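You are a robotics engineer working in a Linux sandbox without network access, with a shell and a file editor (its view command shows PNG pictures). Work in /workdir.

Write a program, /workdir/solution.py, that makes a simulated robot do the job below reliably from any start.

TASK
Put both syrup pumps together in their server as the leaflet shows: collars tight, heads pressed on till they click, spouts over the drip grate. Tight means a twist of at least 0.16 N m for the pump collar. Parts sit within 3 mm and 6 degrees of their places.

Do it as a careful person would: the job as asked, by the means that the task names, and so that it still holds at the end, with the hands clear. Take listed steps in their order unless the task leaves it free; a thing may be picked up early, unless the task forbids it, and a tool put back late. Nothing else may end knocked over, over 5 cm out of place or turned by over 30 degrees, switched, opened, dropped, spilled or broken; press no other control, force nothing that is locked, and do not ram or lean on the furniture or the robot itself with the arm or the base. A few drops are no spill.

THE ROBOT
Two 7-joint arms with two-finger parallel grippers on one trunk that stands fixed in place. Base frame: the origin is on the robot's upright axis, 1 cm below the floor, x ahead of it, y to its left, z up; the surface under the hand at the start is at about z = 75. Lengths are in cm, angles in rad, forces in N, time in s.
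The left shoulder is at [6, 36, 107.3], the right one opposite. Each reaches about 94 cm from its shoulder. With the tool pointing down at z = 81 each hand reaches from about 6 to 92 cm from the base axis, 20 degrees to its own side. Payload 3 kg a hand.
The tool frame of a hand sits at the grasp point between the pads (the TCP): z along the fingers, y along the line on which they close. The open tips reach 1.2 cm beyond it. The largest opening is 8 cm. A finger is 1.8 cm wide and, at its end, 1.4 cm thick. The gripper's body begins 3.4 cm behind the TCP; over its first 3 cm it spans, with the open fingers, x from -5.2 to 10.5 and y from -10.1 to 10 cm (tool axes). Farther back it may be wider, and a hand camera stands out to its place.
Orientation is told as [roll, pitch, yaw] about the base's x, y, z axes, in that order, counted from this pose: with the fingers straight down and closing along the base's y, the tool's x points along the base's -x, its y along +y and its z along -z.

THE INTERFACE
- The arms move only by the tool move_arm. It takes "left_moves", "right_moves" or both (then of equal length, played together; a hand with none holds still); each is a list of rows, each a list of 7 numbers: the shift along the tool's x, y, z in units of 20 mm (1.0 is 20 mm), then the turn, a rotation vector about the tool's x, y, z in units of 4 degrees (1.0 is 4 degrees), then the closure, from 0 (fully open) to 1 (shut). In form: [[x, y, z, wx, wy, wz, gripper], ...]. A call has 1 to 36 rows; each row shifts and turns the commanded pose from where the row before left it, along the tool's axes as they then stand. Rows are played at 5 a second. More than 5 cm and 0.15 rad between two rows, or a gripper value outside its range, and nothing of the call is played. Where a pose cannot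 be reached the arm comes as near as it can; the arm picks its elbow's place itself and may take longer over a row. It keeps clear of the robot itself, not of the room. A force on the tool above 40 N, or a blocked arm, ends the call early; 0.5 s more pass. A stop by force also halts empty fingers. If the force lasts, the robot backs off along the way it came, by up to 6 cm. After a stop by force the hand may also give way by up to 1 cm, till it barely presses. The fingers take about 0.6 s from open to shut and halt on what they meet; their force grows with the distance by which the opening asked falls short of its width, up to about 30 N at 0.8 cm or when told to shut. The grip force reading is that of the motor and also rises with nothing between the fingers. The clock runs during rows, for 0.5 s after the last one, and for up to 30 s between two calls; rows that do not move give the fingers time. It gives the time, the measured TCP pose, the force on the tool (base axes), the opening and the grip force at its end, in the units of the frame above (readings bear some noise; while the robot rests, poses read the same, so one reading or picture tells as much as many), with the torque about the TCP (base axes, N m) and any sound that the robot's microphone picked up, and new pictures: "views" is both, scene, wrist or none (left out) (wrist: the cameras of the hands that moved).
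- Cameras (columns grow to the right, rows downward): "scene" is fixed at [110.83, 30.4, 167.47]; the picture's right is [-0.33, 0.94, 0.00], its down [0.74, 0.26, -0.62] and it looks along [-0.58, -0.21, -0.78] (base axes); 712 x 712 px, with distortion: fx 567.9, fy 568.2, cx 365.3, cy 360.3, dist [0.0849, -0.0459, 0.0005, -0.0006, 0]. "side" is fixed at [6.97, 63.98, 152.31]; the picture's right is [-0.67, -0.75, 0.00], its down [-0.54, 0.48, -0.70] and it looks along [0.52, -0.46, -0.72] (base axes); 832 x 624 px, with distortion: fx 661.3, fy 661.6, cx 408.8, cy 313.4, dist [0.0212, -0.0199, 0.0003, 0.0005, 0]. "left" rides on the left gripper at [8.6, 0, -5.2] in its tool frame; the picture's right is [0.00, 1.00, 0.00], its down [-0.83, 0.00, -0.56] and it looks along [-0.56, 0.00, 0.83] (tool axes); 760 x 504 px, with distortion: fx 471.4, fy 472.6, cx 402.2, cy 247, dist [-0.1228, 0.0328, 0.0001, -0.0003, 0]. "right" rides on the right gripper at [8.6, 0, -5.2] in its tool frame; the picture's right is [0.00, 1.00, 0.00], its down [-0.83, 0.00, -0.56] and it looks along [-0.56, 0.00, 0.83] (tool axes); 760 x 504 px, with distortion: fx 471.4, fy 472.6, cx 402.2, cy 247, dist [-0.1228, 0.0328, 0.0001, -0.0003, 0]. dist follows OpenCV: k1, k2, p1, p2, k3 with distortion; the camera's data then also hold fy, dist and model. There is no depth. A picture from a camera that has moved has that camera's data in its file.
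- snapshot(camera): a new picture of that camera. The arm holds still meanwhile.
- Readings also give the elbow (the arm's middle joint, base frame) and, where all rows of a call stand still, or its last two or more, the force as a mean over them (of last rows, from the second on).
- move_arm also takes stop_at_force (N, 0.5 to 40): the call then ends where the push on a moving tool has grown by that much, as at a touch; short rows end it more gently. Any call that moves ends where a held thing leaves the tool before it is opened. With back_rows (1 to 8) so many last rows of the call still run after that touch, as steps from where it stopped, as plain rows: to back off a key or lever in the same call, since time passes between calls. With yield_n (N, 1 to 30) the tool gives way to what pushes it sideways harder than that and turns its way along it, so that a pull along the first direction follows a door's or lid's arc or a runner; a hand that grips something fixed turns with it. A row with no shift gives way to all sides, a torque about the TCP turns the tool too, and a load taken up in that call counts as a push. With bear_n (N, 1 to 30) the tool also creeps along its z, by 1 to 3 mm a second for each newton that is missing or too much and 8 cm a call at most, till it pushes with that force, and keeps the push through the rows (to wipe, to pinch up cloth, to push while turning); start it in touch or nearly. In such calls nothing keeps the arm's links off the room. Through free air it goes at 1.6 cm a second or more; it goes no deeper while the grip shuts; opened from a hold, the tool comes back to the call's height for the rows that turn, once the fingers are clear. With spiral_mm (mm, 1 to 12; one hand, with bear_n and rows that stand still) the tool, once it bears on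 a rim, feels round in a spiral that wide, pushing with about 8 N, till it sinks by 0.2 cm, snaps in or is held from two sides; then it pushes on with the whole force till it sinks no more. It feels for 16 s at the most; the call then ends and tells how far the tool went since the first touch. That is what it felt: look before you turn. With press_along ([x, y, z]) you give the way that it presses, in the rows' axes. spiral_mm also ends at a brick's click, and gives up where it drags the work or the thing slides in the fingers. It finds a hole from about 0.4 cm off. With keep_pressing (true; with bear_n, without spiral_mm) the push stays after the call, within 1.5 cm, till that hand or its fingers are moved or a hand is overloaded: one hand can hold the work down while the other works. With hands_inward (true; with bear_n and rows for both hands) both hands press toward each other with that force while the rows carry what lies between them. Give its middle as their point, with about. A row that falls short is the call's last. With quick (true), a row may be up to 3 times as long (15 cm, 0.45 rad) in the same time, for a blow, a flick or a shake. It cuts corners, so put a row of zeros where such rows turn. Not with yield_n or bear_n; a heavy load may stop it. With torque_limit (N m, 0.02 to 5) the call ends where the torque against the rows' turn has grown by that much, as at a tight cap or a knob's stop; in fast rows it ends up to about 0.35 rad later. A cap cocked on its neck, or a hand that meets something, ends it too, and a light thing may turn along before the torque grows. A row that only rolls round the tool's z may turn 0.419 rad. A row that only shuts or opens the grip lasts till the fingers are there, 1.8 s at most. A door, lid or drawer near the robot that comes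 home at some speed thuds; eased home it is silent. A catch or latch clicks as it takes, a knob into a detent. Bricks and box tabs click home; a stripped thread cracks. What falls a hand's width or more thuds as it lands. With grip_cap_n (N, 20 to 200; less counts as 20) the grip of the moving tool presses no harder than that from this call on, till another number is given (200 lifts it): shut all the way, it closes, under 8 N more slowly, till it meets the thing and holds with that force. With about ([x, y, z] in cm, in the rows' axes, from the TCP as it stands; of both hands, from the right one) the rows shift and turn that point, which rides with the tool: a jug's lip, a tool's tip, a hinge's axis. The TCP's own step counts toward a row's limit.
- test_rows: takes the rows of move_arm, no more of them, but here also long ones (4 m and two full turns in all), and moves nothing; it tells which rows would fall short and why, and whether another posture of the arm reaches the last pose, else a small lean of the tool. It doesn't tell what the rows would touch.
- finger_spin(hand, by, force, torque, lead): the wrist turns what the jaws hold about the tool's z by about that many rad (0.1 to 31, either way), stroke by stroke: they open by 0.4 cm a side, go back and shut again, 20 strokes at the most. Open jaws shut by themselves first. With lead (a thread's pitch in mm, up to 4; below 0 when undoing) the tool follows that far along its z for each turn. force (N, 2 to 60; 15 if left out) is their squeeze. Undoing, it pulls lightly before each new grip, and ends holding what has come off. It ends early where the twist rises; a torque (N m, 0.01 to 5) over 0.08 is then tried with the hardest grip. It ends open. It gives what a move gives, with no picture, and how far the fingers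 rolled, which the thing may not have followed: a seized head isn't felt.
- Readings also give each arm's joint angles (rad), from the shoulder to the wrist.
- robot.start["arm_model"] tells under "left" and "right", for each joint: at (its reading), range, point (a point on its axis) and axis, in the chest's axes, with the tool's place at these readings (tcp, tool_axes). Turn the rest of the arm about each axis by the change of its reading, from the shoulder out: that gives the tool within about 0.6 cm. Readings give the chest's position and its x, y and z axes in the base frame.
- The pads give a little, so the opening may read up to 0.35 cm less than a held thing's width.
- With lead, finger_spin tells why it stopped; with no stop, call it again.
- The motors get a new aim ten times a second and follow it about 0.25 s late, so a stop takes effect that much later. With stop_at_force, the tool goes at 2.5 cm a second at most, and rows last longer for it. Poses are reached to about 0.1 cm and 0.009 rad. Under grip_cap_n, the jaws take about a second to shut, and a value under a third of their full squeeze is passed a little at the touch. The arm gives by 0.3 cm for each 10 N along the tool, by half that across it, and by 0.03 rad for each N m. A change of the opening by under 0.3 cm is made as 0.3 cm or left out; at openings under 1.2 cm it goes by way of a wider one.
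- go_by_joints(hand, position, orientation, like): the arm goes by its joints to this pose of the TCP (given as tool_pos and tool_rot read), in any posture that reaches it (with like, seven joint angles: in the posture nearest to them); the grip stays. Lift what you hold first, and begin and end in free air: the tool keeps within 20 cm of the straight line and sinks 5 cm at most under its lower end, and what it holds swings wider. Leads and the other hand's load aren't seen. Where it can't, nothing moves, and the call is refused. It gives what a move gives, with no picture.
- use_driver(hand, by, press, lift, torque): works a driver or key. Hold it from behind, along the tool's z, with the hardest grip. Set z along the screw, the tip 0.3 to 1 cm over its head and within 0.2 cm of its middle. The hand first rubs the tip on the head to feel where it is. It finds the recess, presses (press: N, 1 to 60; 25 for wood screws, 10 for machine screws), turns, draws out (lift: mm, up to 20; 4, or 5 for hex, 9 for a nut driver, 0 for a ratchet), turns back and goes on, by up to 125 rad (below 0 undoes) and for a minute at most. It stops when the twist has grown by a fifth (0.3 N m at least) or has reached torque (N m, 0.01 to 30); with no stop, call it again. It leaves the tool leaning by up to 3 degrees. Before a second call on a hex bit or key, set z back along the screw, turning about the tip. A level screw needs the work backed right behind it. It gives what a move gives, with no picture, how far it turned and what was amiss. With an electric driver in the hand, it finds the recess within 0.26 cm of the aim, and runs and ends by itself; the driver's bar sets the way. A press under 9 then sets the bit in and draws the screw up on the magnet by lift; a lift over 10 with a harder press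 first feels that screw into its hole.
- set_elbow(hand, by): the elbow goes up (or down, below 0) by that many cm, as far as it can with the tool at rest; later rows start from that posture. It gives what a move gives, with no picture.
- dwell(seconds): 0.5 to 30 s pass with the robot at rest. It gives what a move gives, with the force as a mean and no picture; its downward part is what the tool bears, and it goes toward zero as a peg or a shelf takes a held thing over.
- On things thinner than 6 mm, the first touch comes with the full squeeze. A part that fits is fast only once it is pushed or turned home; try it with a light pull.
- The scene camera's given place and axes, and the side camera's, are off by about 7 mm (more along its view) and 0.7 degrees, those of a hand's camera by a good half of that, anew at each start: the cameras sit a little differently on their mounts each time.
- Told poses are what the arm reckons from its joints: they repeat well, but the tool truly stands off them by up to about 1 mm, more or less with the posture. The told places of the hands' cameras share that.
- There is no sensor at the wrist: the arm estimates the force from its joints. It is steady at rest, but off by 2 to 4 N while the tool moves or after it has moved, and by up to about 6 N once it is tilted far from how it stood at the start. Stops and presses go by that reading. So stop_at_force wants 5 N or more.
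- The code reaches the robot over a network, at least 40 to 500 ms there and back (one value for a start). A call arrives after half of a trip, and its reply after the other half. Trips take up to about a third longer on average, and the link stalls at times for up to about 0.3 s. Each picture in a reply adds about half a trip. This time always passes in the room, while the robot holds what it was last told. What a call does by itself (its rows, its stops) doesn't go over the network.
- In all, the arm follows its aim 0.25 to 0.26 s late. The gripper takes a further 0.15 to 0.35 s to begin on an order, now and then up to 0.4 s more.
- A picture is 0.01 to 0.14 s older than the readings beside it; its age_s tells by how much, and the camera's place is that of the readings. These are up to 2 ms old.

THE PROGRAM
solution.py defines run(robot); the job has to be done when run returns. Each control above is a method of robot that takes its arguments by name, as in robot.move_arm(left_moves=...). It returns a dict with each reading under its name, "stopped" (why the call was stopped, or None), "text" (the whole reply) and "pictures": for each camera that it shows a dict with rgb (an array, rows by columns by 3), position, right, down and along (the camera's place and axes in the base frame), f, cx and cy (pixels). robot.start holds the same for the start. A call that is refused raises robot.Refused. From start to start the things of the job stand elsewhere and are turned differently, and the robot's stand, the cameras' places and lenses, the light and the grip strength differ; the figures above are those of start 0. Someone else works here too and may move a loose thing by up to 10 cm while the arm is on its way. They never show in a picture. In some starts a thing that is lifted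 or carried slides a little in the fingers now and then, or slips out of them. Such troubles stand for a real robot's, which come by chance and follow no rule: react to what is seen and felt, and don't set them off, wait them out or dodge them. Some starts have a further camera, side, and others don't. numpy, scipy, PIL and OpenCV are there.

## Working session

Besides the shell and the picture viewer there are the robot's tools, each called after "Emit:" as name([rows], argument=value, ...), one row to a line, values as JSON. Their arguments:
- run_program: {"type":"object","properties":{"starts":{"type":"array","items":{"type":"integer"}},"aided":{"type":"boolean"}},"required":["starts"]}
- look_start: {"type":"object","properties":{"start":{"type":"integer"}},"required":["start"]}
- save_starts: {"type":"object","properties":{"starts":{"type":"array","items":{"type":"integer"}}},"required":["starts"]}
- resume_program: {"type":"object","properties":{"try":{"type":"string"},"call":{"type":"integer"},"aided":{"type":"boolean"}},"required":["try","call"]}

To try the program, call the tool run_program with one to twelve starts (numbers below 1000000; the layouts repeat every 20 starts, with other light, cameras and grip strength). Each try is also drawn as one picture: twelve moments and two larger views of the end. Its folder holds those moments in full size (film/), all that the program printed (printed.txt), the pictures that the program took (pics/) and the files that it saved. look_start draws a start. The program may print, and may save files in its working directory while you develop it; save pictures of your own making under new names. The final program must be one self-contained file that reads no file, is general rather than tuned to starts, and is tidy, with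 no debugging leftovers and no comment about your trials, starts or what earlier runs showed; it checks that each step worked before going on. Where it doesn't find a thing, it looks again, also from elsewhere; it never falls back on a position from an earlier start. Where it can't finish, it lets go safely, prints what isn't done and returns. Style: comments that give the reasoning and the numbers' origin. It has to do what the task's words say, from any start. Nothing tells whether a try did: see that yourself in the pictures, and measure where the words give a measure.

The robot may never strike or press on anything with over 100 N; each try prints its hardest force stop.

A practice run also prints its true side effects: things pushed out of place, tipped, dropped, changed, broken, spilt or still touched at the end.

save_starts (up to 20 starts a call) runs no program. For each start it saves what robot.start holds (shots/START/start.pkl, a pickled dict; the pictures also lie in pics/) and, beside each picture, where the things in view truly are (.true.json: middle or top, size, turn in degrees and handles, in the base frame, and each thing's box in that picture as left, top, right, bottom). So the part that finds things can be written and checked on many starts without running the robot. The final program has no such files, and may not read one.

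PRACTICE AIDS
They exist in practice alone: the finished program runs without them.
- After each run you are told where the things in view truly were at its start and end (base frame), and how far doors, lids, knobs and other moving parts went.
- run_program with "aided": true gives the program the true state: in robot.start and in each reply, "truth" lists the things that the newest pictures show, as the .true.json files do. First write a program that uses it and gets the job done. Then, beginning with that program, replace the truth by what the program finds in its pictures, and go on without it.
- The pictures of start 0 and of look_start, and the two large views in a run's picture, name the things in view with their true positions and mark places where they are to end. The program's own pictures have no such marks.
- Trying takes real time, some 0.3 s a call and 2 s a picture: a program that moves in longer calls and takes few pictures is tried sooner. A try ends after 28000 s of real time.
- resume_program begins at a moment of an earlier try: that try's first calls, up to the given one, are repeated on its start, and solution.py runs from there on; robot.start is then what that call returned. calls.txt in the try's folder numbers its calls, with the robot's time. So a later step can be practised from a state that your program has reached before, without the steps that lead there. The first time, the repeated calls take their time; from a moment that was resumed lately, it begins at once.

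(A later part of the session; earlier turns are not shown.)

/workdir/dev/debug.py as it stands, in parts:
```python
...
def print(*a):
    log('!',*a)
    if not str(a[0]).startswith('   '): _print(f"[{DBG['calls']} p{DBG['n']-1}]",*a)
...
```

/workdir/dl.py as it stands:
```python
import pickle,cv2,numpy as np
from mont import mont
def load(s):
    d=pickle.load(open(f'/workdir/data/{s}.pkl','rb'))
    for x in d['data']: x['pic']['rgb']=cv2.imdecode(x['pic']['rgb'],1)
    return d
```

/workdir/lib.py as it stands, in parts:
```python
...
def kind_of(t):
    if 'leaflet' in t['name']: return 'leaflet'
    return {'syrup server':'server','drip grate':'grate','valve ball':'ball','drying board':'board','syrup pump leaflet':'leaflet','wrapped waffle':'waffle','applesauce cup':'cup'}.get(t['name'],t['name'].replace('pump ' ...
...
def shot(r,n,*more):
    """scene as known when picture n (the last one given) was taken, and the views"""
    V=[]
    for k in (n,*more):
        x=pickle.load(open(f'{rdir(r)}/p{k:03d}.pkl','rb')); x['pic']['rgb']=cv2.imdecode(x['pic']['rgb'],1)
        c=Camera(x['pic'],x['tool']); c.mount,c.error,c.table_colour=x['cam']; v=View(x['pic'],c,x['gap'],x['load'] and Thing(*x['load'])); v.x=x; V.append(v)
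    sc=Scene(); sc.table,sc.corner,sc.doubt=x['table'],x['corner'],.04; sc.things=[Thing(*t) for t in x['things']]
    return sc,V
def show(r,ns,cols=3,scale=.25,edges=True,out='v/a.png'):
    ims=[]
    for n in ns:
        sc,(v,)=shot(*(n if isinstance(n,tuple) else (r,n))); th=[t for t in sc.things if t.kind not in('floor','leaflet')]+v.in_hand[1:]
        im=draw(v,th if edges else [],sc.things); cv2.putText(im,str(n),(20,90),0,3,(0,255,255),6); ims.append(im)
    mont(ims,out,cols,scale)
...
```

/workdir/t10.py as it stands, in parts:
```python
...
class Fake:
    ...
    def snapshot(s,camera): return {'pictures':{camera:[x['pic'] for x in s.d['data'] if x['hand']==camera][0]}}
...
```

```bash
cd /workdir && cat src/h_job.py; cat dev/debug.py; cat build.py; cat lg.sh; cat ed.py
```

```text
# -------------------------------------------------------------------- the job

TRAY, GRATE_TOP = (0, RECESS_Y), RECESS_FLOOR + 1.8
# The grate lies in its seat, or else up on the tray's rim, 0.7 cm higher: all round, with one
# side or with one end.
GRATE_RESTS = ([UPRIGHT, shift(z=0.7)]
               + [shift(0, 0.35 * side, 0.35) @ turn(X * 0.125 * side) for side in (-1, 1)]
               + [shift(x, 0, 0.35) @ turn(Y * -0.035 * np.sign(x)) for x in np.arange(-7.5, 8)])
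# Push fits take up to 25 N.
FIRM = 29
# With the hand straight over a collar the stem would meet the palm. At this lean, and with the
# pump's axis through this point of the fingertips, it passes 0.5 cm in front of the palm.
COLLAR_LEAN, COLLAR_GRIP = 0.7, (-0.5, 0, FINGER_TIP)
# The collar's thread, and a height at which the pads cover it from its first turn to its last.
PITCH, COLLAR_GRIP_HEIGHT = 0.3, 12.4
STROKE_STEP = 0.13
# The 0.16 N m that the task asks for, and 0.15 N m for the scatter of the torque reading.
TIGHT = 0.31


class Job(Handling):
    """The steps of the leaflet. Each can be begun again after a failure."""

    def fitted(self, place, *kinds):
        return [part for part in self.scene.all(*kinds or PARTS) if part.fitted == place]

    def frame(self, place):
        """The frame on the table under a place in the server. A barrel has 1.5 mm of play in its
        well, so once it is in, it gives the pump's axis."""
        frame = self.scene.server.pose @ shift(*place)
        for barrel in self.fitted(place, "barrel"):
            frame[:2, 3] = barrel.position[:2]
        return frame

    def targets(self, kind, place):
        """The poses in which the part may be let go."""
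        pose = raised(self.frame(place), PARTS[kind].release)
        if kind != "grate":
            return spun(pose, kind)
        # No finger fits between grate and server, so the grate is laid in with one end still
        # out over the tray's rim, sloping by the rim's 0.7 cm over the 13 cm that are inside.
        return np.vstack([spun(pose @ shift(7.2 * end) @ turn(Y * -0.054 * end), kind)
                          for end in (-1, 1)])

    def measure_server(self, views, place):
        # One picture from close by shows too little of the server to tell its turn.
        freedom = ON_THE_TABLE if len(views) > 1 else SIDEWAYS
        if self.scene.refine(self.scene.server, views, freedom) < SEEN:
            self.doubt(self.scene.server)
        for barrel in self.fitted(place, "barrel"):
            self.scene.fit([barrel], views, 0.4, freedom)
            for part in self.fitted(place):
                part.pose[:2, 3] = barrel.position[:2]

    def line_up(self, arm, place):
        """Brings the held part over its place; returns the tool's pose for letting it go.

        Part and place are measured in the same picture, so the camera's errors drop out.
        """
        kind = arm.load.kind
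        height = PARTS[kind].hover - PARTS[kind].release
        index = self.carry(arm, self.targets(kind, place), height + 1.5)
        for _ in range(4):
            view = self.look(arm)
            if kind != "grate":  # which hides the tray
                self.measure_server([view], place)
            self.measure_load(arm, view)
            target = self.targets(kind, place)[index]
            off = inverse(raised(target, height)) @ view.tool @ arm.load.pose
            goal = target @ inverse(arm.load.pose)
            arm.move(raised(goal, height), 0.5)
            if norm(off[:3, 3]) < 0.3 and norm(rotation_vector(off)) < 0.04:
                return goal
        raise Failed(f"the {kind} can't be lined up")

    def insert(self, kind, place):
        """Fetches a part, lowers it into its place and lets go."""
        for arm in self.arms:
            arm.heard = ""
        arm = self.fetch(kind, self.targets(kind, place))
        goal = self.line_up(arm, place)
        if kind == "barrel":  # only its last centimetre is a close fit
            arm.feel(raised(goal, 1.5), 0.5)
        arm.feel(goal)
        # Plunger and head are push fits. What a push doesn't bring down stands on a rim.
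        force = FIRM if kind in ("plunger", "head") else 10
        for options in ({}, {"spiral_mm": 4}) if kind not in ("grate", "ball") else ():
            if arm.pose[2, 3] - goal[2, 3] > 0.4:
                arm.bear_down(force, **options)
        if arm.pose[2, 3] - goal[2, 3] > PARTS[kind].short:
            raise Failed(f"the {kind} did not go in")
        seats = spun(raised(self.frame(place), PARTS[kind].seat), kind)
        pose = arm.pose @ arm.load.pose
        if kind != "grate":
            pose = seats[angle_between(pose, seats).argmin()]
        self.scene.things.append(Thing(kind, pose, fitted=place))
        arm.let_go()

    def best_path(self, paths, *ignored):
        """The arm and the path of poses that leave its shut hand the most room, or None."""
        space = self.space(*ignored)
        scores = np.array([
            (self.rate(arm, paths.reshape(-1, 4, 4), 0, space).reshape(paths.shape[:2])
             - lean_of(paths) - 0.1 * angle_between(arm.aim, paths[:, 0])[:, None]).min(1)
            - 0.5 * (arm in self.parked) for arm in self.arms])
        arm, index = np.unravel_index(scores.argmax(), scores.shape)
        return (self.arms[arm], paths[index]) if np.isfinite(scores.max()) else None

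    def approach(self, part, paths, height=5):
        """Brings shut fingers to this height over the start of the best of the paths."""
        plan = self.with_room(partial(self.best_path, np.array(paths), part))
        if not plan:
            raise Failed(f"no hand has room at the {part.kind}")
        arm, path = plan
        self.travel(arm, raised(path[0], height))
        arm.set_opening(0)
        return arm, path

    def press(self, part):
        """Presses on the part's top with shut fingers; returns how high it is over its seat."""
        top = self.frame(part.fitted)[:3, 3] + Z * (PARTS[part.kind].seat + part.bounds[1, 2])
        arm, (pose,) = self.approach(part, [[tool_pose(top + Z * tip_depth(lean), yaw, lean)]
                                                 for lean in (0, 0.6, -0.6) for yaw in YAWS])
        self.measure_server([self.look(arm)], part.fitted)
        pose[:2, 3] = self.frame(part.fitted)[:2, 3]
        arm.move(raised(pose, 4))
        if arm.feel(raised(pose, -1)) > 0.2:
            arm.bear_down(FIRM)
        return arm.pose[2, 3] - pose[2, 3]

    def miss(self, part):
        part.fitted = None
        self.doubt(part)

    def inspect(self, part, distance, freedom):
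        """Measures a fitted part from two sides; returns its pose in the frame of its seat."""
        views = self.look_around(self.arms, part, distance, 2)
        self.measure_server(views, part.fitted)
        if self.scene.fit([part], views, 1.0, freedom, self.scene.server.pose[:3, :3]) < SEEN:
            self.miss(part)
        return inverse(raised(self.frame(part.fitted), PARTS[part.kind].seat)) @ part.pose

    def sweep(self, grate, points, way, height):
        """Moves the fingertips, at this height, along the way up to the handiest of the points.
        All is in the tray's frame."""
        frame, paths, onward = self.frame(TRAY), [], unit(way)
        for yaw, lean in itertools.product(YAWS, LEANS):
            pose = tool_pose((0, 0, height + tip_depth(lean)), yaw, lean)
            tips = apply(pose, skin(fingers(0)[::2], 0.2))
            tips = tips[tips[:, 2] < GRATE_TOP + 0.3] * (1, 1, 0)
            foremost = tips[tips @ onward > (tips @ onward).max() - 0.05].mean(0)
            paths += [[frame @ shift(*point - foremost - way * left) @ pose
                       for left in (1, 0.66, 0.33, 0)] for point in points]
        arm, path = self.approach(grate, paths)
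        self.look(arm)
        if arm.feel(raised(path[0], GRATE_TOP + 0.9 - height), 0.5) > 0.5 or arm.feel(path[0]) > 1:
            raise Failed("the hand met something on its way to the grate")
        arm.feel(path[-1], force=10)
        arm.move(shift(*frame[:3, :3] @ (Z - onward) / 2) @ arm.pose)

    def locate_grate(self, grate):
        """Returns whether it lies in its seat. A free fit can't tell its many parallel edges
        apart, so each way in which it can rest is tried on the pictures."""
        views = self.look_around(self.arms, grate, 28, 2)
        self.measure_server(views, TRAY)
        fits = []
        for rest in GRATE_RESTS:
            grate.pose = raised(self.frame(TRAY), RECESS_FLOOR) @ rest
            fits.append((self.scene.fit([grate], views, 0.4), rest is UPRIGHT, grate.pose))
        print("   rests", np.array([fit[0] for fit in fits]))
        support, seated, grate.pose = max(fits, key=lambda fit: fit[0])
        if support < SEEN:
            self.miss(grate)
        return seated

    def finish_grate(self, grate):
        """Pushes the grate off the tray's rim until it drops into its seat. Each push ends 0.35 cm
        past the seat, which the play in the tray and the give of the fingers take up."""
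        for _ in range(4):
            x = (inverse(self.frame(TRAY)) @ grate.pose)[0, 3]
            if abs(x) > 0.25:
                end = X * np.sign(x)
                self.sweep(grate, [9.65 * end], -(abs(x) + 1.8) * end, TRAY_RIM + 0.3)
            else:
                # No finger fits behind it, so it is drawn forward by its top, then pushed back.
                along = np.outer((0, -3, 3, -6, 6), X)
                self.sweep(grate, along - 2 * Y, -1.5 * Y, GRATE_TOP - 0.2)
                self.sweep(grate, along - 2.45 * Y, 2.5 * Y, TRAY_RIM + 0.3)
            grate.pose = raised(self.frame(TRAY), RECESS_FLOOR)
            if self.locate_grate(grate):
                return
        raise Failed("the grate does not lie flat in its tray")

    def finish_barrel(self, barrel):
        if abs(self.inspect(barrel, 28, (0.3, 0.3, 0.3, 0, 0, 0.05))[2, 3]) > 0.35:
            raise Failed("the barrel does not sit in its well")

    def look_into_bore(self, part):
        """Seen from straight above, the bore ends in a black hole in a black seat. The ball has to
        cover the hole and the spring the seat, and both are about as light as the bore's wall."""
        frame = self.frame(part.fitted)
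        eye = frame[:3, 3] + Z * (NECK_TOP + 20)
        arm, _ = self.approach(part, [[looking(eye, 0, yaw, lean)]
                                      for lean in (0.3, 0.6, 0.85) for yaw in YAWS], 0)
        view = self.look(arm)
        self.measure_server([view], part.fitted)
        radii = np.array([0.2 if part.kind == "ball" else 1.15, 1.5])
        rings = apply(self.frame(part.fitted), radii[:, None, None] * circle(24) + Z * BORE_BOTTOM)
        covered, wall = view.colours(view.pixels(rings))[..., 0].mean(1)
        print("   bore", part.kind, round(covered - wall, 2), view.colours(view.pixels(apply(self.frame(part.fitted), np.array([.2,1.05,1.15,1.25,1.5])[:, None, None] * circle(24) + Z * BORE_BOTTOM)))[..., 0].mean(1))
        if covered < wall - 0.7:
            self.miss(part)

    def finish_plunger(self, part):
        """Only a pump with all its parts in order ends at the right height."""
        height = self.press(part)
        if abs(height) > 0.45:
            raise Failed(f"the {part.kind} ends {height:+.1f} cm from its seat")

    def finish_head(self, head):
        if "snap" not in "".join(arm.heard for arm in self.arms):
            self.finish_plunger(head)
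        # Of the 6 degrees allowed, 2 are left for the error of the measurement.
        if abs(heading(self.inspect(head, 28, (0.3, 0.3, 0.3, 0, 0, 0.1)))) > np.radians(4):
            self.turn_spout(head)
            raise Failed("the spout was not over the grate")

    def turn_spout(self, head):
        seats, pump = self.targets("head", head.fitted), self.fitted(head.fitted)
        if plan := self.plan([head], seats, *pump):
            _, arm, grip = plan
            self.travel(arm, raised(grip, 5))
            arm.set_opening(PARTS["head"].width + SPARE_OPENING)
            if arm.feel(grip, 0.5) < 0.5:
                arm.set_opening(0, grip_cap_n=200)
                arm.play(straight(arm.aim, seats[0] @ inverse(head.pose) @ grip, 0.2, 0.03))
                head.pose = seats[0]
                arm.let_go()

    def collar_pose(self, place, yaw, sunk=0.0):
        point = self.frame(place)[:3, 3] + Z * (COLLAR_GRIP_HEIGHT - sunk)
        return tool_pose(point, yaw, COLLAR_LEAN) @ inverse(shift(*COLLAR_GRIP))

    def plan_stroke(self, place, opening, *ignored):
        """The arm, and its longest clockwise run of yaws round the pump, or None."""
        space, runs = self.space(*self.fitted(place), *ignored), []
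        poses = np.array([self.collar_pose(place, yaw) for yaw in np.arange(0, 6.2, STROKE_STEP)])
        for arm in self.arms:
            scores = self.rate(arm, poses, opening, space)
            by_twist = sorted(zip(arm.chain.polar(poses)[:, 5], scores), reverse=True)
            for least in (2.6, 2.0, 0):
                for free, run in itertools.groupby(by_twist, lambda entry: entry[1] >= least):
                    yaws = np.array(list(run))[:, 0]
                    if free and len(yaws) > 3:
                        runs.append((min(len(yaws) - 1, 16) * (1 + least / 3), arm, yaws))
        if not runs:
            return None
        _, arm, yaws = max(runs, key=lambda run: run[0] - (run[1] in self.parked))
        spare = max(len(yaws) - 17, 0) // 2
        return arm, yaws[spare:len(yaws) - spare]

    def reach_round_collar(self, arm, place, yaw):
        self.travel(arm, raised(self.collar_pose(place, yaw), 8))
        arm.set_opening(PARTS["collar"].width + SPARE_OPENING)
        self.measure_server([self.look(arm)], place)
        arm.move(raised(self.collar_pose(place, yaw), 7))
        if arm.feel(self.collar_pose(place, yaw), 0.5) > 0.5:
            raise Failed("the hand met something on its way to the collar")

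    def turn_collar(self, arm, place, yaws):
        """One stroke and the way back. Returns the twist at its end, as the torque that goes when
        the fingers open; the reading itself is off by up to 0.4 N m."""
        arm.move(self.collar_pose(place, yaws[0]))
        arm.set_opening(0, grip_cap_n=20)
        if not arm.holds("collar"):
            raise Failed("the fingers did not close on the collar")
        if trouble := arm.play([self.collar_pose(place, yaw, (yaws[0] - yaw) / (2 * np.pi) * PITCH)
                                for yaw in yaws[1:]]):
            raise Failed(trouble)
        held = arm.reading("ft_torque")[2]
        arm.let_go()
        twist = held - arm.reading("ft_torque")[2]
        if trouble := arm.play([self.collar_pose(place, yaw) for yaw in yaws[::-1]]):
            raise Failed(trouble)
        return twist

    def finish_collar(self, collar):
        """Screws the collar down stroke by stroke. The lightest grip is a clutch that spares the
        thread: the pads slip at 0.6 N m at the most."""
        place, opening = collar.fitted, PARTS["collar"].width + SPARE_OPENING
        to_go = self.inspect(collar, 22, UP_AND_DOWN)[2, 3] / PITCH * 2 * np.pi
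        plan = self.with_room(partial(self.plan_stroke, place, opening))
        if not plan:
            raise Failed("no hand has room to turn the collar")
        arm, yaws = plan
        posture, twists = np.full(7, np.inf), []
        # The twist at which the pads slip varies round the collar, so the last, short strokes
        # differ in length. Two of them have to be firm.
        for short in itertools.cycle(range(3, 7)):
            if sum(twist > TIGHT for twist in twists[-5:]) >= 2:
                break
            if to_go < -4 * np.pi:
                raise Failed("the collar does not come tight")
            if abs(arm.reading("joint angles") - posture).max() > 0.4:  # the elbow drifts
                self.reach_round_collar(arm, place, yaws[0])
                posture = arm.reading("joint angles")
            stroke = yaws[:1 + max(int(to_go / STROKE_STEP), short)]
            twists.append(self.turn_collar(arm, place, stroke))
            to_go -= stroke[0] - stroke[-1]
        print("   strokes", len(yaws), round(to_go / 6.28, 2), np.array(twists))
        if abs(self.inspect(collar, 22, UP_AND_DOWN)[2, 3]) > 0.2:
            raise Failed("the collar is not down on its seat")

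    def complete(self, kind, place):
        """Fits one part and checks it, beginning again where something goes wrong."""
        finish = {"grate": self.finish_grate, "barrel": self.finish_barrel,
                  "ball": self.look_into_bore, "spring": self.look_into_bore,
                  "plunger": self.finish_plunger, "collar": self.finish_collar,
                  "head": self.finish_head}[kind]
        for attempt in range(8):
            try:
                if attempt:
                    self.recover()
                if not self.fitted(place, kind):
                    self.insert(kind, place)
                return finish(*self.fitted(place, kind))
            except Failed as failure:
                print(f"{kind}: {failure}")
        raise Failed(f"the {kind} could not be fitted")

    def stand_clear(self, arm):
        if arm.load and arm.holds(arm.load.kind):
            self.put_down(arm)
        arm.let_go()
        self.park(arm)


def run(robot):
    job = Job(robot)
    steps = [("grate", TRAY)] + [(kind, well) for kind in list(PARTS)[1:] for well in WELLS]
    try:
        job.find_everything()
        while steps:
            job.complete(*steps[0])
            steps.pop(0)
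        print("Both pumps are put together.")
    except Failed as failure:
        print(f"Stopped: {failure}. Not done: {', '.join(kind for kind, _ in steps)}.")
    for arm in sorted(job.arms, key=lambda arm: not arm.load):
        try:
            job.stand_clear(arm)
        except Failed as failure:
            print(f"The {arm.hand} hand is not clear: {failure}.")


# ---- debugging wrappers (never part of the final file)
import pickle,time,traceback
np.set_printoptions(precision=2,suppress=True,linewidth=200)
DBG=dict(truth=[],n=0,calls=0,job=None)
def _kind(t): return {'syrup server':'server','drip grate':'grate','valve ball':'ball','drying board':'board','wrapped waffle':'waffle','applesauce cup':'cup'}.get(t['name'],t['name'].replace('pump ',''))
def _true(th):
    c=[t for t in DBG['truth'] if _kind(t)==th.kind]
    if not c: return None,None
    m=th.middle if th.kind!='ball' else th.position+Z*.8
    t=min(c,key=lambda t:norm(m-t['centre'])); return m-t['centre'],t
def _e(th,axes=np.eye(3)):
    e,t=_true(th)
    if t is None: return '-'
    per=RESTS[th.kind][0][1]; a=np.degrees(wrap(heading(th.pose)-np.radians(t['yaw']),per)) if per else 0
    return f"{e@axes} a{a:.1f} t{t['tilt']}/{np.degrees(np.arccos(min(1,th.pose[2,2]))):.0f}"
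def log(*a): open('log.txt','a').write(f"[{DBG['calls']} p{DBG['n']-1}] "+' '.join(map(str,a))+'\n')
_print=print
def print(*a):
    log('!',*a)
    if not str(a[0]).startswith('   '): _print(f"[{DBG['calls']} p{DBG['n']-1}]",*a)
def wrap_(cls,name):
    def deco(f):
        old=getattr(cls,name); setattr(cls,name,lambda self,*a,**k:f(old,self,*a,**k))
    return deco
@wrap_(Arm,'picture')
def _(old,self):
    r=self.robot.snapshot(camera=self.hand); DBG['truth']=r.get('truth') or []; p=r['pictures'][self.hand]; j=DBG['job']; DBG['calls']+=1
    if j:
        q=dict(p); q['rgb']=cv2.imencode('.png',p['rgb'])[1]; sc=j.scene
        pickle.dump(dict(pic=q,truth=DBG['truth'],hand=self.hand,tool=self.pose,gap=self.gap,load=self.load and (self.load.kind,self.load.pose),cam=(self.camera.mount,self.camera.error,self.camera.table_colour),table=sc.table,corner=sc.corner,things=[(t.kind,t.pose,None,t.fitted) for t in sc.things],extra=getattr(sc,'extra',None)),open(f"p{DBG['n']:03d}.pkl",'wb'))
    DBG['n']+=1
    return p
@wrap_(Arm,'command')
def _(old,self,control,aim,**k):
    DBG['calls']+=1; h0=self.heard; t='EXC'
    try:
        t=old(self,control,aim,**k); return t
    finally:
        o={a:b for a,b in k.items() if a in('stop_at_force','bear_n','torque_limit','grip_cap_n')}
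        if t or o or self.heard!=h0: log('  .',self.hand[0],'J' if 'like' in k else '',*[f'{a[:4]}{b}' for a,b in o.items()],'z',round(self.pose[2,3]-DBG['job'].scene.table,2),'off',(self.pose-aim)[:3,3],'F',self.reading('force'),'gap',self.gap,self.heard[len(h0):],(t or '')[:150] if 'was asked' not in (t or '') and 'amount asked' not in (t or '') or DBG.get('full') else 'STOP'+t[14:17]+'/'+str(len(k[self.hand+'_moves'])),self.reading('joint angles') if t and 'short' in t else '')
@wrap_(Handling,'pick')
def _(old,self,part,arm,pose):
    log('pick',part.kind,arm.hand,part.position,'lean',lean_of(pose).round(1),'lies'*int(part.lies)); old(self,part,arm,pose); log('picked',part.kind,_e(part,arm.pose[:3,:3]),arm.reading('grip_force'))
@wrap_(Handling,'measure_load')
def _(old,self,arm,view):
    A=view.tool[:3,:3]; e0=_e(view.in_hand[-1],A); u=old(self,arm,view); log('load',arm.load.kind,u and round(u,2),e0,'->',_e(view.in_hand[-1],A)); return u
@wrap_(Job,'measure_server')
def _(old,self,views,place):
    old(self,views,place); A=views[-1].tool[:3,:3]; log('server',_e(self.scene.server,A),*[_e(b,A) for b in self.fitted(place,'barrel')],round(self.scene.support([self.scene.server],views),2))
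@wrap_(Job,'inspect')
def _(old,self,part,*a):
    r=old(self,part,*a); e,t=_true(part); log('inspect',part.kind,r[:3,3],rotation_vector(r),_e(part,self.scene.server.pose[:3,:3]),t and np.array(t['foot_top_z'])-self.scene.table); return r
@wrap_(Job,'press')
def _(old,self,part,*a):
    r=old(self,part,*a); log('press',part.kind,round(r,2)); return r
@wrap_(Job,'finish_grate')
def _(old,self,part):
    try: old(self,part)
    finally: e,t=_true(part); log('grate',_e(part,self.scene.server.pose[:3,:3]),t and np.array(t['foot_top_z'])-self.scene.table)
@wrap_(Handling,'put_down')
def _(old,self,arm,*a): log('put_down',arm.load.kind); old(self,arm,*a)
@wrap_(Job,'complete')
def _(old,self,kind,place):
    sc=self.scene; log('=====',kind,place,self.arms[0].readings['clock'])
    pickle.dump(dict(table=sc.table,corner=sc.corner,things=[(t.kind,t.pose,None,t.fitted) for t in sc.things],cams=[(a.camera.error,a.camera.table_colour,a.opening,a in self.parked) for a in self.arms],step=(kind,place)),open(f"state{DBG['calls']}.pkl",'wb'))
    if DBG.get('skip') and DBG['skip']!=(kind,place): return
    DBG['skip']=None
    if kind==UNTIL: raise Failed('until')
    old(self,kind,place)
@wrap_(Bench,'find_everything')
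def _(old,self):
    DBG['job']=self
    if RESUME:
        r=pickle.loads(RESUME); sc=self.scene; sc.table,sc.corner,sc.doubt=r['table'],r['corner'],.04; sc.things=[Thing(*t) for t in r['things']]; DBG['skip']=r['step']
        for a,(e,c,o,p) in zip(self.arms,r['cams']):
            a.camera.error,a.camera.table_colour,a.opening=e,c,o
            if p: self.parked.add(a)
    else: old(self)
    log('table',self.scene.table)
import glob,sys
# build.py final | build.py [until=kind] [resume=statefile] [extra=file]
s=''.join(open(f).read() for f in sorted(glob.glob('/workdir/src/*.py')))
if 'final' not in sys.argv:
    o=dict(a.split('=') for a in sys.argv[1:])
    s+=f"\nUNTIL={o.get('until')!r}\nRESUME={open(o['resume'],'rb').read() if 'resume' in o else None!r}\n"+open('/workdir/dev/debug.py').read()+(open(o['extra']).read() if 'extra' in o else '')
open('/workdir/solution.py','w').write(s); compile(s,'s','exec')
#!/bin/bash
# lg.sh run start pattern
grep -h -E "${3:-.}" /workdir/runs/$1_start$2/log.txt | sed 's/  */ /g' | cut -c1-${4:-170}
import glob
def _f(n): return glob.glob(f'/workdir/src/{n}_*.py')[0]
def sub(n,a,b,count=1):
    p=_f(n); s=open(p).read(); assert s.count(a)>=1,('missing',a[:70]); assert count==0 or s.count(a)==count,('many',a[:70]); open(p,'w').write(s.replace(a,b))
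def between(n,a,z,b):
    """replace from the start of a up to (not including) z"""
    p=_f(n); s=open(p).read(); i=s.index(a); j=s.index(z,i+1) if z else len(s); open(p,'w').write(s[:i]+b+s[j:])
```

```bash
cd /workdir && ./lg.sh 022 4 '^\[2[0-4][0-9] ' 260 | head -60; sed -n 215,228p runs/022_start4/calls.txt | cut -c1-400; ls runs/022_start4 | grep -v '^p[0-9]' | head -40
```

```text
[201 p44] server [-0.01 0.01 0.05] a0.5 t0/0 [-0. -0.03 0.07] a-0.4 t0/0 0.85
[201 p44] ! bore ball -0.12 [-0.48 -1.32 -1.34 -1.11 -0.36]
[201 p44] ===== spring (-5.6, 3.7) 322.7
[201 p44] pick spring left [40.54 -7.31 74.54] lean 0.0 
[211 p46] . l stop7 z 3.53 off [-0.02 0.01 -0.07] F [2.1 0.3 3.8] gap 3.5 
[212 p46] . l grip200 z 3.53 off [-0.03 0.02 -0.07] F [2.2 0.3 3.8] gap 2.3 
[212 p46] picked spring [-0.04 -0.02 0.01] a0.0 t0/0 42.1
[217 p47] server [-0.01 0. 0.05] a0.5 t0/0 [-0.03 0.08 0.06] a0.5 t0/0 0.7
[217 p47] load spring None [-0. 0.05 0.07] a0.0 t0/0 -> [-0. 0.05 0.07] a0.0 t0/0
[220 p48] server [-0.01 -0.01 0.05] a0.5 t0/0 [-0.04 0.06 0.06] a0.5 t0/0 0.66
[220 p48] load spring None [-0.03 0.08 0.05] a0.0 t0/0 -> [-0.03 0.08 0.05] a0.0 t0/0
[222 p48] . l stop7 z 14.7 off [ 0.03 0.07 -0.08] F [-0.2 0.4 1.2] gap 2.3 
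[223 p48] . l z 15.5 off [ 0.36 -0.01 0.72] F [1.8 1.2 1.1] gap 2.48 stopped in row 1 (left hand): the force on the tool passed its limit at 160 N (the readings are from after the stop); the commanded pose is now the me 
[228 p49] ! spring: the server is not seen where it was
[244 p53] server [-0.05 0. 0.04] a0.3 t0/0 [-0.17 0.08 0.85] a-2.7 t0/0 0.87
[244 p53] ! bore spring -0.31 [-0.67 -0.77 -0.65 -0.58 -0.34]
[244 p53] ===== spring (5.6, 3.7) 384.8
[244 p53] pick spring left [61.29 1.49 74.54] lean 0.6 
215 347.2 s move_arm
216 348.4 s dwell
217 348.4 s snapshot
218 349.9 s move_arm
219 351.0 s dwell
220 351.1 s snapshot
221 352.2 s move_arm
222 355.8 s move_arm
223 356.9 s move_arm
224 358.5 s move_arm
225 360.0 s go_by_joints
226 361.3 s move_arm
227 362.5 s dwell
228 362.6 s snapshot
calls.txt
film
film.png
log.txt
pics
printed.txt
solution.py
state120.pkl
state149.pkl
state175.pkl
state201.pkl
state244.pkl
state271.pkl
state309.pkl
state348.pkl
state462.pkl
state48.pkl
state578.pkl
state610.pkl
state91.pkl
```

```bash
cd /workdir && cat lib.py | head -120; ls dev; ls runs
```

```text
import glob
exec(''.join(open(f).read() for f in sorted(glob.glob('/workdir/src/*.py'))))
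from dl import *
np.set_printoptions(precision=2,suppress=True,linewidth=200)
NAMES='TABLE WHITE BLACK STEEL MIRROR HOLE SHADE RED LABEL BLUE COIL PAPER FOOD ROBOT'.split()
def kind_of(t):
    if 'leaflet' in t['name']: return 'leaflet'
    return {'syrup server':'server','drip grate':'grate','valve ball':'ball','drying board':'board','syrup pump leaflet':'leaflet','wrapped waffle':'waffle','applesauce cup':'cup'}.get(t['name'],t['name'].replace('pump ',''))
def from_truth(t):
    k=kind_of(t)
    if k not in SHAPES: return None
    P=shift(t['centre'][0],t['centre'][1],t['foot_top_z'][0])@turn(Z*np.radians(t['yaw']))
    if k=='head': P=P@shift(y=4.2,z=.1)
    if k=='ball': P=shift(*t['centre'])@shift(z=-.8)
    x=Thing(k,P); x.t=t; x.lying=k!='ball' and t['tilt']>30
    return x
def views_of(d):
    cams={}; V=[]
    for x in d['data']:
        if x['hand'] not in cams: cams[x['hand']]=Camera(x['pic'],x['tool'])
        v=View(x['pic'],cams[x['hand']],x['gap']); v.x=x; v.hand=x['hand']; v.tag=x['tag']; V.append(v)
    return cams,V
def truth_of(V):
    seen={}
    for v in V:
        for t in v.x['truth']: seen[t['name'],tuple(np.round(t['centre']))]=t
    return [x for x in map(from_truth,seen.values()) if x]
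def err(th,T):
    c=[t for t in T if t.kind==th.kind]
    if not c: return np.full(3,99.),99,None
    f=lambda t:(apply(th.pose,Z*th.bounds[1,2]/2)[0]-t.t['centre']) if t.lying else th.position-t.position
    t=min(c,key=lambda t:norm(f(t))); per=RESTS[th.kind][0][1]
    a=np.degrees(wrap(np.arctan2(th.pose[1,0],th.pose[0,0])-np.radians(t.t['yaw']),per)) if per and not t.lying else 0
    if t.lying!=(th.pose[2,2]<.7): a=90
    return f(t),a,t
def draw(v,things,world=None,crop=None,size=None):
    k=3; im=cv2.resize(v.rgb[...,::-1].copy(),None,fx=k,fy=k,interpolation=cv2.INTER_CUBIC)
    for t in things:
        if not v.may_show(t): continue
        o=Outline(t,v,world or things,.3)
        if not len(o.points): continue
        w=o.match(np.zeros(len(o.points)),.04)[1]
        for p,x in zip(o.pixels,w): cv2.circle(im,tuple(np.rint((p+.5)*k-.5).astype(int).tolist()),2 if crop is not None else 4,(0,255,0) if x>.3 else (0,0,255),-1)
    if crop is not None:
        c=(v.pixels(crop.middle)[0]+.5)*k; r=int(max(crop.radius*1.25,2)*470/norm(crop.middle-v.eye)*k)
        im=cv2.resize(cv2.getRectSubPix(im,(2*r,2*r),tuple(c.tolist())),(size,size),interpolation=cv2.INTER_AREA)
    return im
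def restore(s):
    d=load(s); cams,V=views_of(d); r=pickle.load(open(f'/workdir/data/sv{s}.pkl','rb')); sc=Scene(); sc.doubt=.04; sc.table=r['table']; sc.corner=r['border']; sc.things=[Thing(*t) for t in r['things']]
    for h,c in cams.items(): c.error,c.table_colour=r['cams'][h]
    return d,cams,V,sc
def topdown(sc,V,T=(),k=3):
    G=lattice(np.arange(120,5,-1/k),np.arange(80,-90,-1/k),[sc.table])[:,:,0]; A=[]
    for v in V:
        p=v.pixels(G); a=sample(v.rgb,p).astype(np.float32); a[~v.shows(p)]=np.nan; A.append(a)
    import warnings; warnings.simplefilter('ignore')
    im=np.nan_to_num(np.nanmedian(A,0))[...,::-1].astype(np.uint8).copy()
    im[abs(sc.inside_border(G))<.2]=(0,255,255); f=lambda p:(int((80-p[1])*k),int((120-p[0])*k))
    for t in sc.things:
        P=apply(t.pose,lattice(*t.bounds.T).reshape(-1,3)); cv2.polylines(im,[cv2.convexHull(np.array([f(p) for p in P]))],True,(0,255,0))
    for t in T: cv2.circle(im,f(t.position),2,(255,0,255),-1)
    return im
def rdir(r): return glob.glob(f'/workdir/runs/{r}*')[0] if '_' not in r else '/workdir/runs/'+r.replace('_','_start')
def shot(r,n,*more):
    """scene as known when picture n (the last one given) was taken, and the views"""
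    V=[]
    for k in (n,*more):
        x=pickle.load(open(f'{rdir(r)}/p{k:03d}.pkl','rb')); x['pic']['rgb']=cv2.imdecode(x['pic']['rgb'],1)
        c=Camera(x['pic'],x['tool']); c.mount,c.error,c.table_colour=x['cam']; v=View(x['pic'],c,x['gap'],x['load'] and Thing(*x['load'])); v.x=x; V.append(v)
    sc=Scene(); sc.table,sc.corner,sc.doubt=x['table'],x['corner'],.04; sc.things=[Thing(*t) for t in x['things']]
    return sc,V
def show(r,ns,cols=3,scale=.25,edges=True,out='v/a.png'):
    ims=[]
    for n in ns:
        sc,(v,)=shot(*(n if isinstance(n,tuple) else (r,n))); th=[t for t in sc.things if t.kind not in('floor','leaflet')]+v.in_hand[1:]
        im=draw(v,th if edges else [],sc.things); cv2.putText(im,str(n),(20,90),0,3,(0,255,255),6); ims.append(im)
    mont(ims,out,cols,scale)
def survey_of(r,ns=range(2,16)):
    sc,V=shot(r,*ns); cams={}
    for v in V: v.camera=cams.setdefault(v.x['hand'],v.camera); v.hand=v.x['hand']
    return cams,V
def cerr(cams): return ' '.join(f"{h[0]}{c.error[:3,3]}{np.degrees(rotation_vector(c.error))}" for h,c in cams.items())
base.py
debug.py
e1.py
e2.py
e3.py
e4.py
e5.py
e6.py
e7.py
e8.py
gather.py
x1.py
x2.py
x3.py
x4.py
002_start0
003_start0
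004_start0
005_start0
006_start0
007_start0
008_start0
009_start0
010_start0
010_start2
011_start1
011_start10
011_start3
011_start4
011_start5
011_start6
011_start7
011_start8
011_start9
012_start11
013_start12
013_start13
013_start14
013_start15
013_start16
013_start17
013_start18
013_start19
014_start0
015_start0
016_start0
017_start0
018_start0
019_start0
020_start1
020_start2
020_start3
020_start4
021_start2
022_start2
022_start4
022_start5
022_start6
```

```bash
cd /workdir && python3 -c "
from lib import *
show('022_4',[48,49,50,53],2,.3,edges=False)
for n in (48,49,50,51,52,53):
    sc,(v,)=shot('022_4',n)
    for t in v.x['truth']:
        if kind_of(t) in('server','barrel','spring'): print(n,t['name'],t['centre'],t['yaw'],t['tilt'],np.array(t['foot_top_z'])-sc.table)
"; ./lg.sh 022 4 '^\[2[4-7][0-9] ' 260 | head -30
```

```text
48 syrup server [59.4, 17.3, 80.2] -89.0 0 [ 0.06 11.26]
48 pump barrel [63.0, 23.0, 82.2] 91.0 0 [ 1.86 13.46]
48 pump spring [63.0, 23.0, 91.2] 69.0 0 [14.36 18.86]
48 pump barrel [63.3, 11.8, 82.2] 92.0 0 [ 1.86 13.46]
48 pump spring [61.3, 1.4, 76.8] -58.0 0 [0.06 4.56]
49 syrup server [60.3, 17.2, 80.2] -92.0 0 [ 0.06 11.26]
49 pump barrel [63.5, 22.9, 83.0] 91.0 0 [ 2.66 14.26]
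49 pump spring [63.6, 22.9, 82.8] 127.0 0 [ 6.06 10.56]
49 pump barrel [63.8, 11.5, 82.2] 88.0 0 [ 1.86 13.46]
49 pump spring [61.3, 1.4, 76.8] -58.0 0 [0.06 4.56]
50 syrup server [60.3, 17.2, 80.2] -92.0 0 [ 0.06 11.26]
50 pump barrel [63.5, 22.9, 83.0] 91.0 0 [ 2.66 14.26]
50 pump spring [63.6, 22.9, 82.8] 127.0 0 [ 6.06 10.56]
50 pump barrel [63.8, 11.5, 82.2] 88.0 0 [ 1.86 13.46]
50 pump spring [61.3, 1.4, 76.8] -58.0 0 [0.06 4.56]
51 syrup server [60.3, 17.2, 80.2] -92.0 0 [ 0.06 11.26]
51 pump barrel [63.5, 22.9, 83.0] 91.0 0 [ 2.66 14.26]
51 pump spring [63.6, 22.9, 82.8] 127.0 0 [ 6.06 10.56]
51 pump barrel [63.8, 11.5, 82.2] 88.0 0 [ 1.86 13.46]
51 pump spring [61.3, 1.4, 76.8] -58.0 0 [0.06 4.56]
52 syrup server [60.3, 17.2, 80.2] -92.0 0 [ 0.06 11.26]
52 pump barrel [63.5, 22.9, 83.0] 91.0 0 [ 2.66 14.26]
52 pump spring [63.6, 22.9, 82.8] 127.0 0 [ 6.06 10.56]
52 pump barrel [63.8, 11.5, 82.2] 88.0 0 [ 1.86 13.46]
52 pump spring [61.3, 1.4, 76.8] -58.0 0 [0.06 4.56]
53 syrup server [60.3, 17.2, 80.2] -92.0 0 [ 0.06 11.26]
53 pump barrel [63.5, 22.9, 83.0] 91.0 0 [ 2.66 14.26]
53 pump spring [63.6, 22.9, 82.8] 127.0 0 [ 6.06 10.56]
53 pump barrel [63.8, 11.5, 82.2] 88.0 0 [ 1.86 13.46]
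53 pump spring [61.3, 1.4, 76.8] -58.0 0 [0.06 4.56]
[244 p53] server [-0.05 0. 0.04] a0.3 t0/0 [-0.17 0.08 0.85] a-2.7 t0/0 0.87
[244 p53] ! bore spring -0.31 [-0.67 -0.77 -0.65 -0.58 -0.34]
[244 p53] ===== spring (5.6, 3.7) 384.8
[244 p53] pick spring left [61.29 1.49 74.54] lean 0.6 
[254 p55] . l stop7 z 3.91 off [ 0.01 -0.04 0.01] F [ 0.7 -3.5 2.8] gap 3.5 
[255 p55] . l grip200 z 3.92 off [ 0.02 -0.03 0.02] F [ 0.4 -2.7 2.8] gap 2.19 
[255 p55] picked spring [0.02 0.01 0.02] a0.0 t0/0 42.1
[260 p56] server [-0.01 -0.04 0.05] a0.3 t0/0 [-0.04 0.08 0.05] a0.4 t0/0 0.86
[260 p56] load spring None [-0.04 0.02 0.04] a0.0 t1/0 -> [-0.04 0.02 0.04] a0.0 t1/0
[263 p57] server [ 0. -0.05 0.06] a0.3 t0/0 [-0.03 0.07 0.06] a0.4 t0/0 0.86
[263 p57] load spring None [-0.07 -0.04 0. ] a0.0 t0/0 -> [-0.07 -0.04 0. ] a0.0 t0/0
[265 p57] . l stop7 z 15.15 off [ 0.04 0.07 -0.02] F [-1.7 -2.7 3.2] gap 2.19 
[271 p58] server [ 0.01 -0.03 0.06] a0.3 t0/0 [ 0.04 -0.02 0.08] a0.4 t0/0 0.88
[271 p58] ! bore spring -0.24 [-0.59 -0.81 -0.61 -0.56 -0.37]
[271 p58] ===== plunger (-5.6, 3.7) 421.2
[271 p58] pick plunger left [ 68.71 -10.26 75.34] lean 0.0 
```

View /workdir/v/a.png

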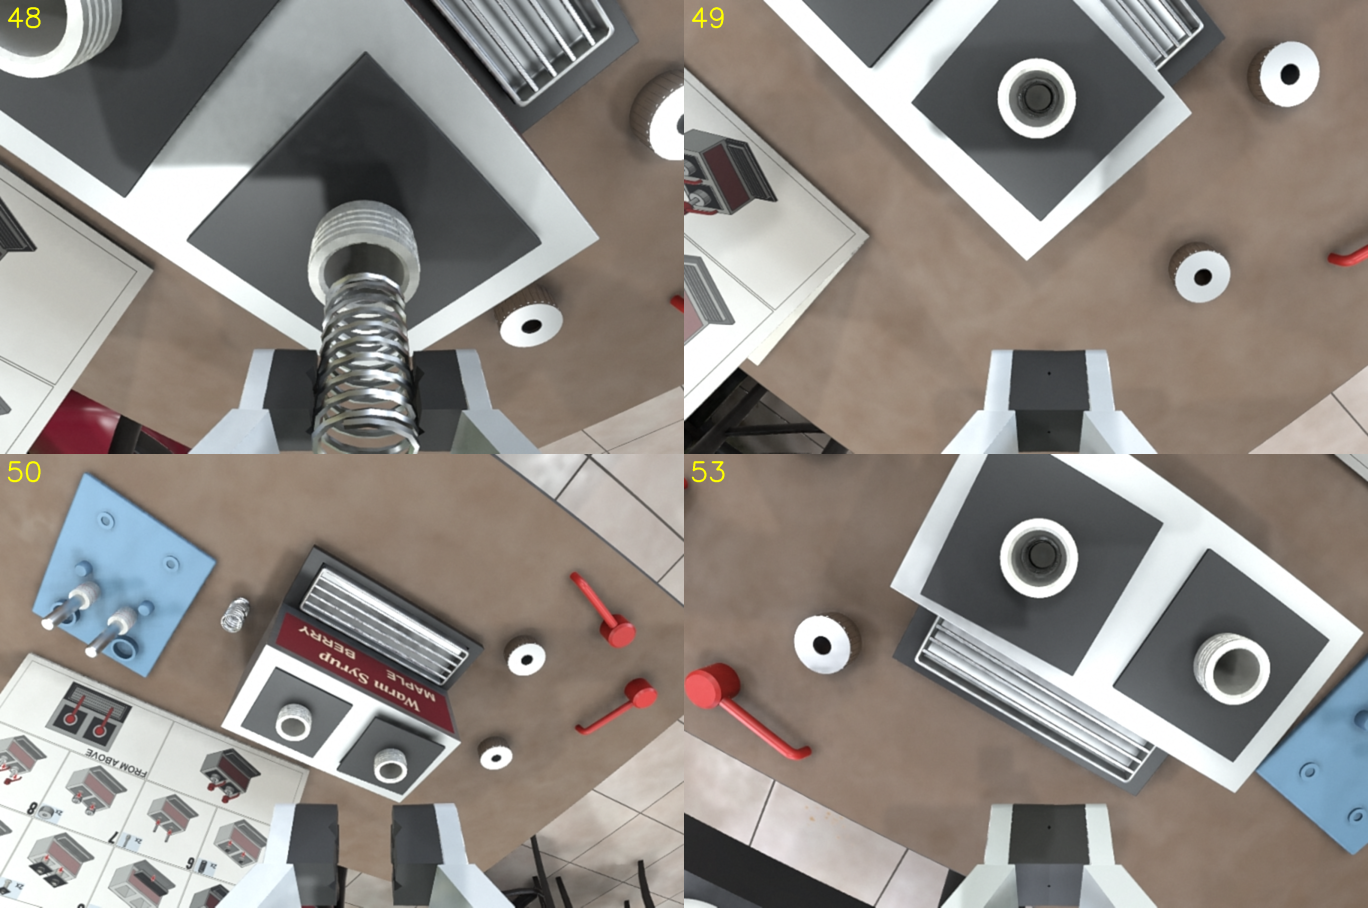

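```bash
cd /workdir && cat > solution.py <<'EOF'
import numpy as np
def show(r,tag):
    print(tag,r['clock'],r['left_tool_pos'],r['left_force'],r['left_finger_gap'],r.get('heard'),(r['stopped'] or '')[:90])
def truth(robot):
    r=robot.snapshot(camera='scene')
    r2=robot.snapshot(camera='left')
    for t in r['truth']+r2['truth']:
        if any(k in t['name'] for k in('server','barrel','spring','ball')): print('   ',t['name'],t['centre'],t['yaw'],t['tilt'])
def run(robot):
    show(robot.start,'start')
    r=robot.move_arm(left_moves=[[0]*6+[1-3.6/8]]*2); show(r,'open'); print(r['text'][:900])
    truth(robot)
EOF
sed -n 222,224p runs/022_start4/calls.txt; ./lg.sh 022 4 'server|inspect|press' 200 | tail -32
```

```text
222 355.8 s move_arm
223 356.9 s move_arm
224 358.5 s move_arm
[263 p57] server [ 0. -0.05 0.06] a0.3 t0/0 [-0.03 0.07 0.06] a0.4 t0/0 0.86
[271 p58] server [ 0.01 -0.03 0.06] a0.3 t0/0 [ 0.04 -0.02 0.08] a0.4 t0/0 0.88
[288 p61] server [-0.02 -0.01 0.05] a0.3 t0/0 [-0.27 0.08 0.86] a-2.7 t0/0 0.84
[291 p62] server [-0.04 -0.05 0.05] a0.3 t0/0 [-0.22 0.05 0.86] a-2.7 t0/0 0.84
[304 p63] server [-0.03 -0.02 0.05] a0.3 t0/0 [-0.01 0.08 0.06] a0.3 t0/0 0.86
[309 p63] press plunger 0.03
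[329 p66] server [-0.12 -0.03 0.05] a0.3 t0/0 [-0.11 0.05 0.07] a0.4 t0/0 0.84
[332 p67] server [-0.09 -0.04 0.05] a0.3 t0/0 [-0.12 0.05 0.06] a0.4 t0/0 0.77
[343 p68] server [-0.14 -0.04 0.05] a0.3 t0/0 [-0.11 0.04 0.07] a0.4 t0/0 0.75
[348 p68] press plunger 0.07
[367 p71] server [0.05 0.02 0.05] a0.3 t0/0 [-0.02 0.07 0.06] a0.3 t0/0 0.85
[370 p72] server [ 0.04 -0.02 0.05] a0.3 t0/0 [-0.04 0.03 0.06] a0.3 t0/0 0.83
[380 p74] server [-0.01 -0.03 0.06] a0.3 t0/0 [0.03 0.03 0.05] a0.4 t0/0 0.8
[380 p74] inspect collar [-0. 0. 0.88] [0. 0. 1.57] [-0.02 0.03 0.03] a0.0 t0/0 [12.56 14.76]
[385 p75] server [-0.04 0.07 0.04] a0.3 t0/0 [-0.04 0. 0.05] a0.4 t0/0 0.87
[462 p77] server [0.15 0.03 0.01] a0.3 t0/0 [ 0.16 -0.02 0.01] a0.2 t0/0 0.79
[462 p77] inspect collar [0. 0. 0.19] [0. 0. 1.57] [0.15 0.03 0.23] a0.0 t0/0 [11.66 13.86]
[480 p80] server [0.04 0. 0.06] a0.3 t0/0 [0.06 0.03 0.08] a0.5 t0/0 0.7
[483 p81] server [0.06 0.05 0.07] a0.3 t0/0 [0.07 0.07 0.09] a0.5 t0/0 0.6
[493 p83] server [ 0.01 -0.05 0.05] a0.3 t0/0 [ 0.05 -0.04 0.05] a0.3 t0/0 0.81
[493 p83] inspect collar [0. 0. 0.86] [0. 0. 1.57] [-0.03 -0.04 0. ] a0.0 t0/0 [12.56 14.76]
[499 p84] server [-0.01 0.01 0.06] a0.3 t0/0 [-0.01 0.05 0.08] a0.3 t0/0 0.88
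[578 p86] server [ 0.02 -0.03 0.05] a0.4 t0/0 [0. 0.01 0.07] a0.3 t0/0 0.84
[578 p86] inspect collar [ 0. 0. -0.03] [0. 0. 1.57] [0.02 0.01 0.01] a0.0 t0/0 [11.66 13.86]
[594 p89] server [0.06 0.03 0.04] a0.4 t0/0 [-0. -0. 0.06] a0.2 t0/0 0.83
[597 p90] server [0.07 0.05 0.04] a0.4 t0/0 [0. 0.02 0.06] a0.2 t0/0 0.75
[610 p92] server [-0. -0.02 0.05] a0.3 t0/0 [-0.02 0.05 0.06] a0.3 t0/0 0.69
[610 p92] inspect head [-0.06 0.05 0.22] [ 0. 0. -0.] [-0.07 0.05 0.07] a0.3 t1/0 [17.16 20.16]
[649 p100] server [-0.16 -0.04 0.09] a0.3 t0/0 [-0.2 -0.01 0.11] a0.2 t0/0 0.87
[652 p101] server [-0.16 -0.03 0.09] a0.3 t0/0 [-0.16 0. 0.1 ] a0.2 t0/0 0.9
[665 p103] server [ 0.01 -0.02 0.05] a0.3 t0/0 [ 0.02 -0.05 0.07] a0.3 t0/0 0.71
[665 p103] inspect head [-0.03 -0.09 0.09] [ 0. 0. -0.] [-0.05 0.02 -0.07] a0.3 t1/0 [17.16 20.06]
```

Emit:
resume_program(try="022_start4", call=222, aided=true)

```text
start 4: the program ran to its end; ended at 357 s after 3 calls; force stops 0; side effects: none; picture: runs/023_start4/film.png
truly, at the start (base frame, cm): syrup server middle [59.4, 17.3, 80.2], turned -89.0 degrees; drip grate middle [38.7, 14.3, 75.5], turned -88.0 degrees; pump barrel middle [77.1, 32.0, 80.4], turned 112.0 degrees; valve ball middle [49.9, -23.0, 75.4], turned -10.0 degrees; pump spring middle [40.5, -7.3, 76.8], turned 67.0 degrees; pump plunger middle [68.7, -10.3, 79.8], turned -34.0 degrees; pump barrel middle [74.5, 47.6, 80.4], turned 125.0 degrees; valve ball middle [38.3, -18.4, 75.4], turned -167.0 degrees; pump spring middle [61.3, 1.4, 76.8], turned -58.0 degrees; pump plunger middle [67.6, -15.1, 79.8], turned 174.0 degrees; pump collar middle [49.2, 34.4, 75.7], turned 53.0 degrees; pump head middle [39.5, 38.2, 76.0], turned -13.0 degrees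; pump collar middle [64.1, 42.1, 75.7], turned 1.0 degrees; pump head middle [49.3, 51.9, 76.0], turned 76.0 degrees; drying board middle [65.9, -12.4, 75.6], turned -99.0 degrees; wrapped waffle middle [59.6, -42.5, 75.7], turned -6.0 degrees
truly, at the end (base frame, cm): syrup server middle [59.4, 17.3, 80.2], turned -89.0 degrees; drip grate middle [53.5, 17.2, 76.4], turned -88.0 degrees; pump barrel middle [63.0, 23.0, 82.2], turned 91.0 degrees; valve ball middle [62.9, 23.1, 78.4], turned -9.0 degrees; pump spring middle [63.0, 23.1, 82.0], turned 69.0 degrees; pump plunger middle [68.7, -10.3, 79.8], turned -34.0 degrees; pump barrel middle [63.3, 11.8, 82.2], turned 92.0 degrees; valve ball middle [63.3, 11.8, 78.4], turned -166.0 degrees; pump spring middle [61.3, 1.4, 76.8], turned -58.0 degrees; pump plunger middle [67.6, -15.1, 79.8], turned 174.0 degrees; pump collar middle [49.2, 34.4, 75.7], turned 53.0 degrees; pump head middle [39.5, 38.2, 76.0], turned -13.0 degrees; pump collar middle [64.1, 42.1, 75.7], turned 1.0 degrees; pump head middle [49.3, 51.9, 76.0], turned 76.0 degrees; syrup pump leaflet middle [91.1, -0.5, 87.9], turned -90.0 degrees; drying board middle [65.9, -12.4, 75.6], turned -99.0 degrees
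truly, parts that move: breakfast box inner wall turns from 90 (shut) to 0 (open) degrees: 0 at the start, 0 to 0 on the way, 0 at the end
start 355.8 [62.99, 23.12, 89.21] [-0.2, 0.4, 1.2] 2.3 None 
open 357.2 [62.99, 23.12, 89.21] [-0.5, 0.5, 1.1] 3.59 None 
clock: 357.2
left_tool_pos: [62.99, 23.12, 89.21]
left_tool_rot: [0.0, -0.005, 0.814]
left_force: [-0.5, 0.5, 1.1]
left_mean force: [-0.49, 0.5, 1.02]
left_ft_torque: [-0.21, -0.18, -0.06]
left_finger_gap: 3.59
left_grip_force: 0.0
left_joint angles: [0.229, 0.353, -0.005, 2.094, -0.003, 0.693, 1.038]
left_elbow: [24.19, 31.8, 134.1]
right_tool_pos: [22.03, -71.97, 112.0]
right_tool_rot: [0.002, 0.0, -0.401]
right_force: [-0.4, -0.8, 1.0]
right_mean force: [-0.38, -0.8, 0.94]
right_ft_torque: [-0.12, 0.09, 0.17]
right_finger_gap: 8.01
right_grip_force: 0.0
right_joint angles: [-1.105, -0.51, -0.042, 2.45, -0.021, 1.201, -0.733]
right_elbow: [2.01, -28.8, 138.92]
left joints allow a turn about the tool's z of: [5.236, -1.571]
chest position: [0.01, -0.01, 107.31]
chest axes: [[1.0, 0.0, 0.0], [0.0, 1.0, 0.0], [0.0, 0.0, 1.0]]
    syrup server [59.4, 17.3, 80.2] -89.0 0
    pump barrel [63.0, 23.0, 82.2] 91.0 0
    valve ball [62.9, 23.1, 78.4] -9.0 1
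    pump spring [63.0, 23.1, 82.0] 69.0 0
    pump barrel [63.3, 11.8, 82.2] 92.0 0
    valve ball [63.3, 11.8, 78.4] -166.0 0
    pump spring [61.3, 1.4, 76.8] -58.0 0
    syrup server [59.4, 17.3, 80.2] -89.0 0
    pump barrel [63.0, 23.0, 82.2] 91.0 0
    valve ball [62.9, 23.1, 78.4] -9.0 1
    pump spring [63.0, 23.1, 82.0] 69.0 0
    pump barrel [63.3, 11.8, 82.2] 92.0 0
    valve ball [63.3, 11.8, 78.4] -166.0 0
    pump spring [61.3, 1.4, 76.8] -58.0 0
```

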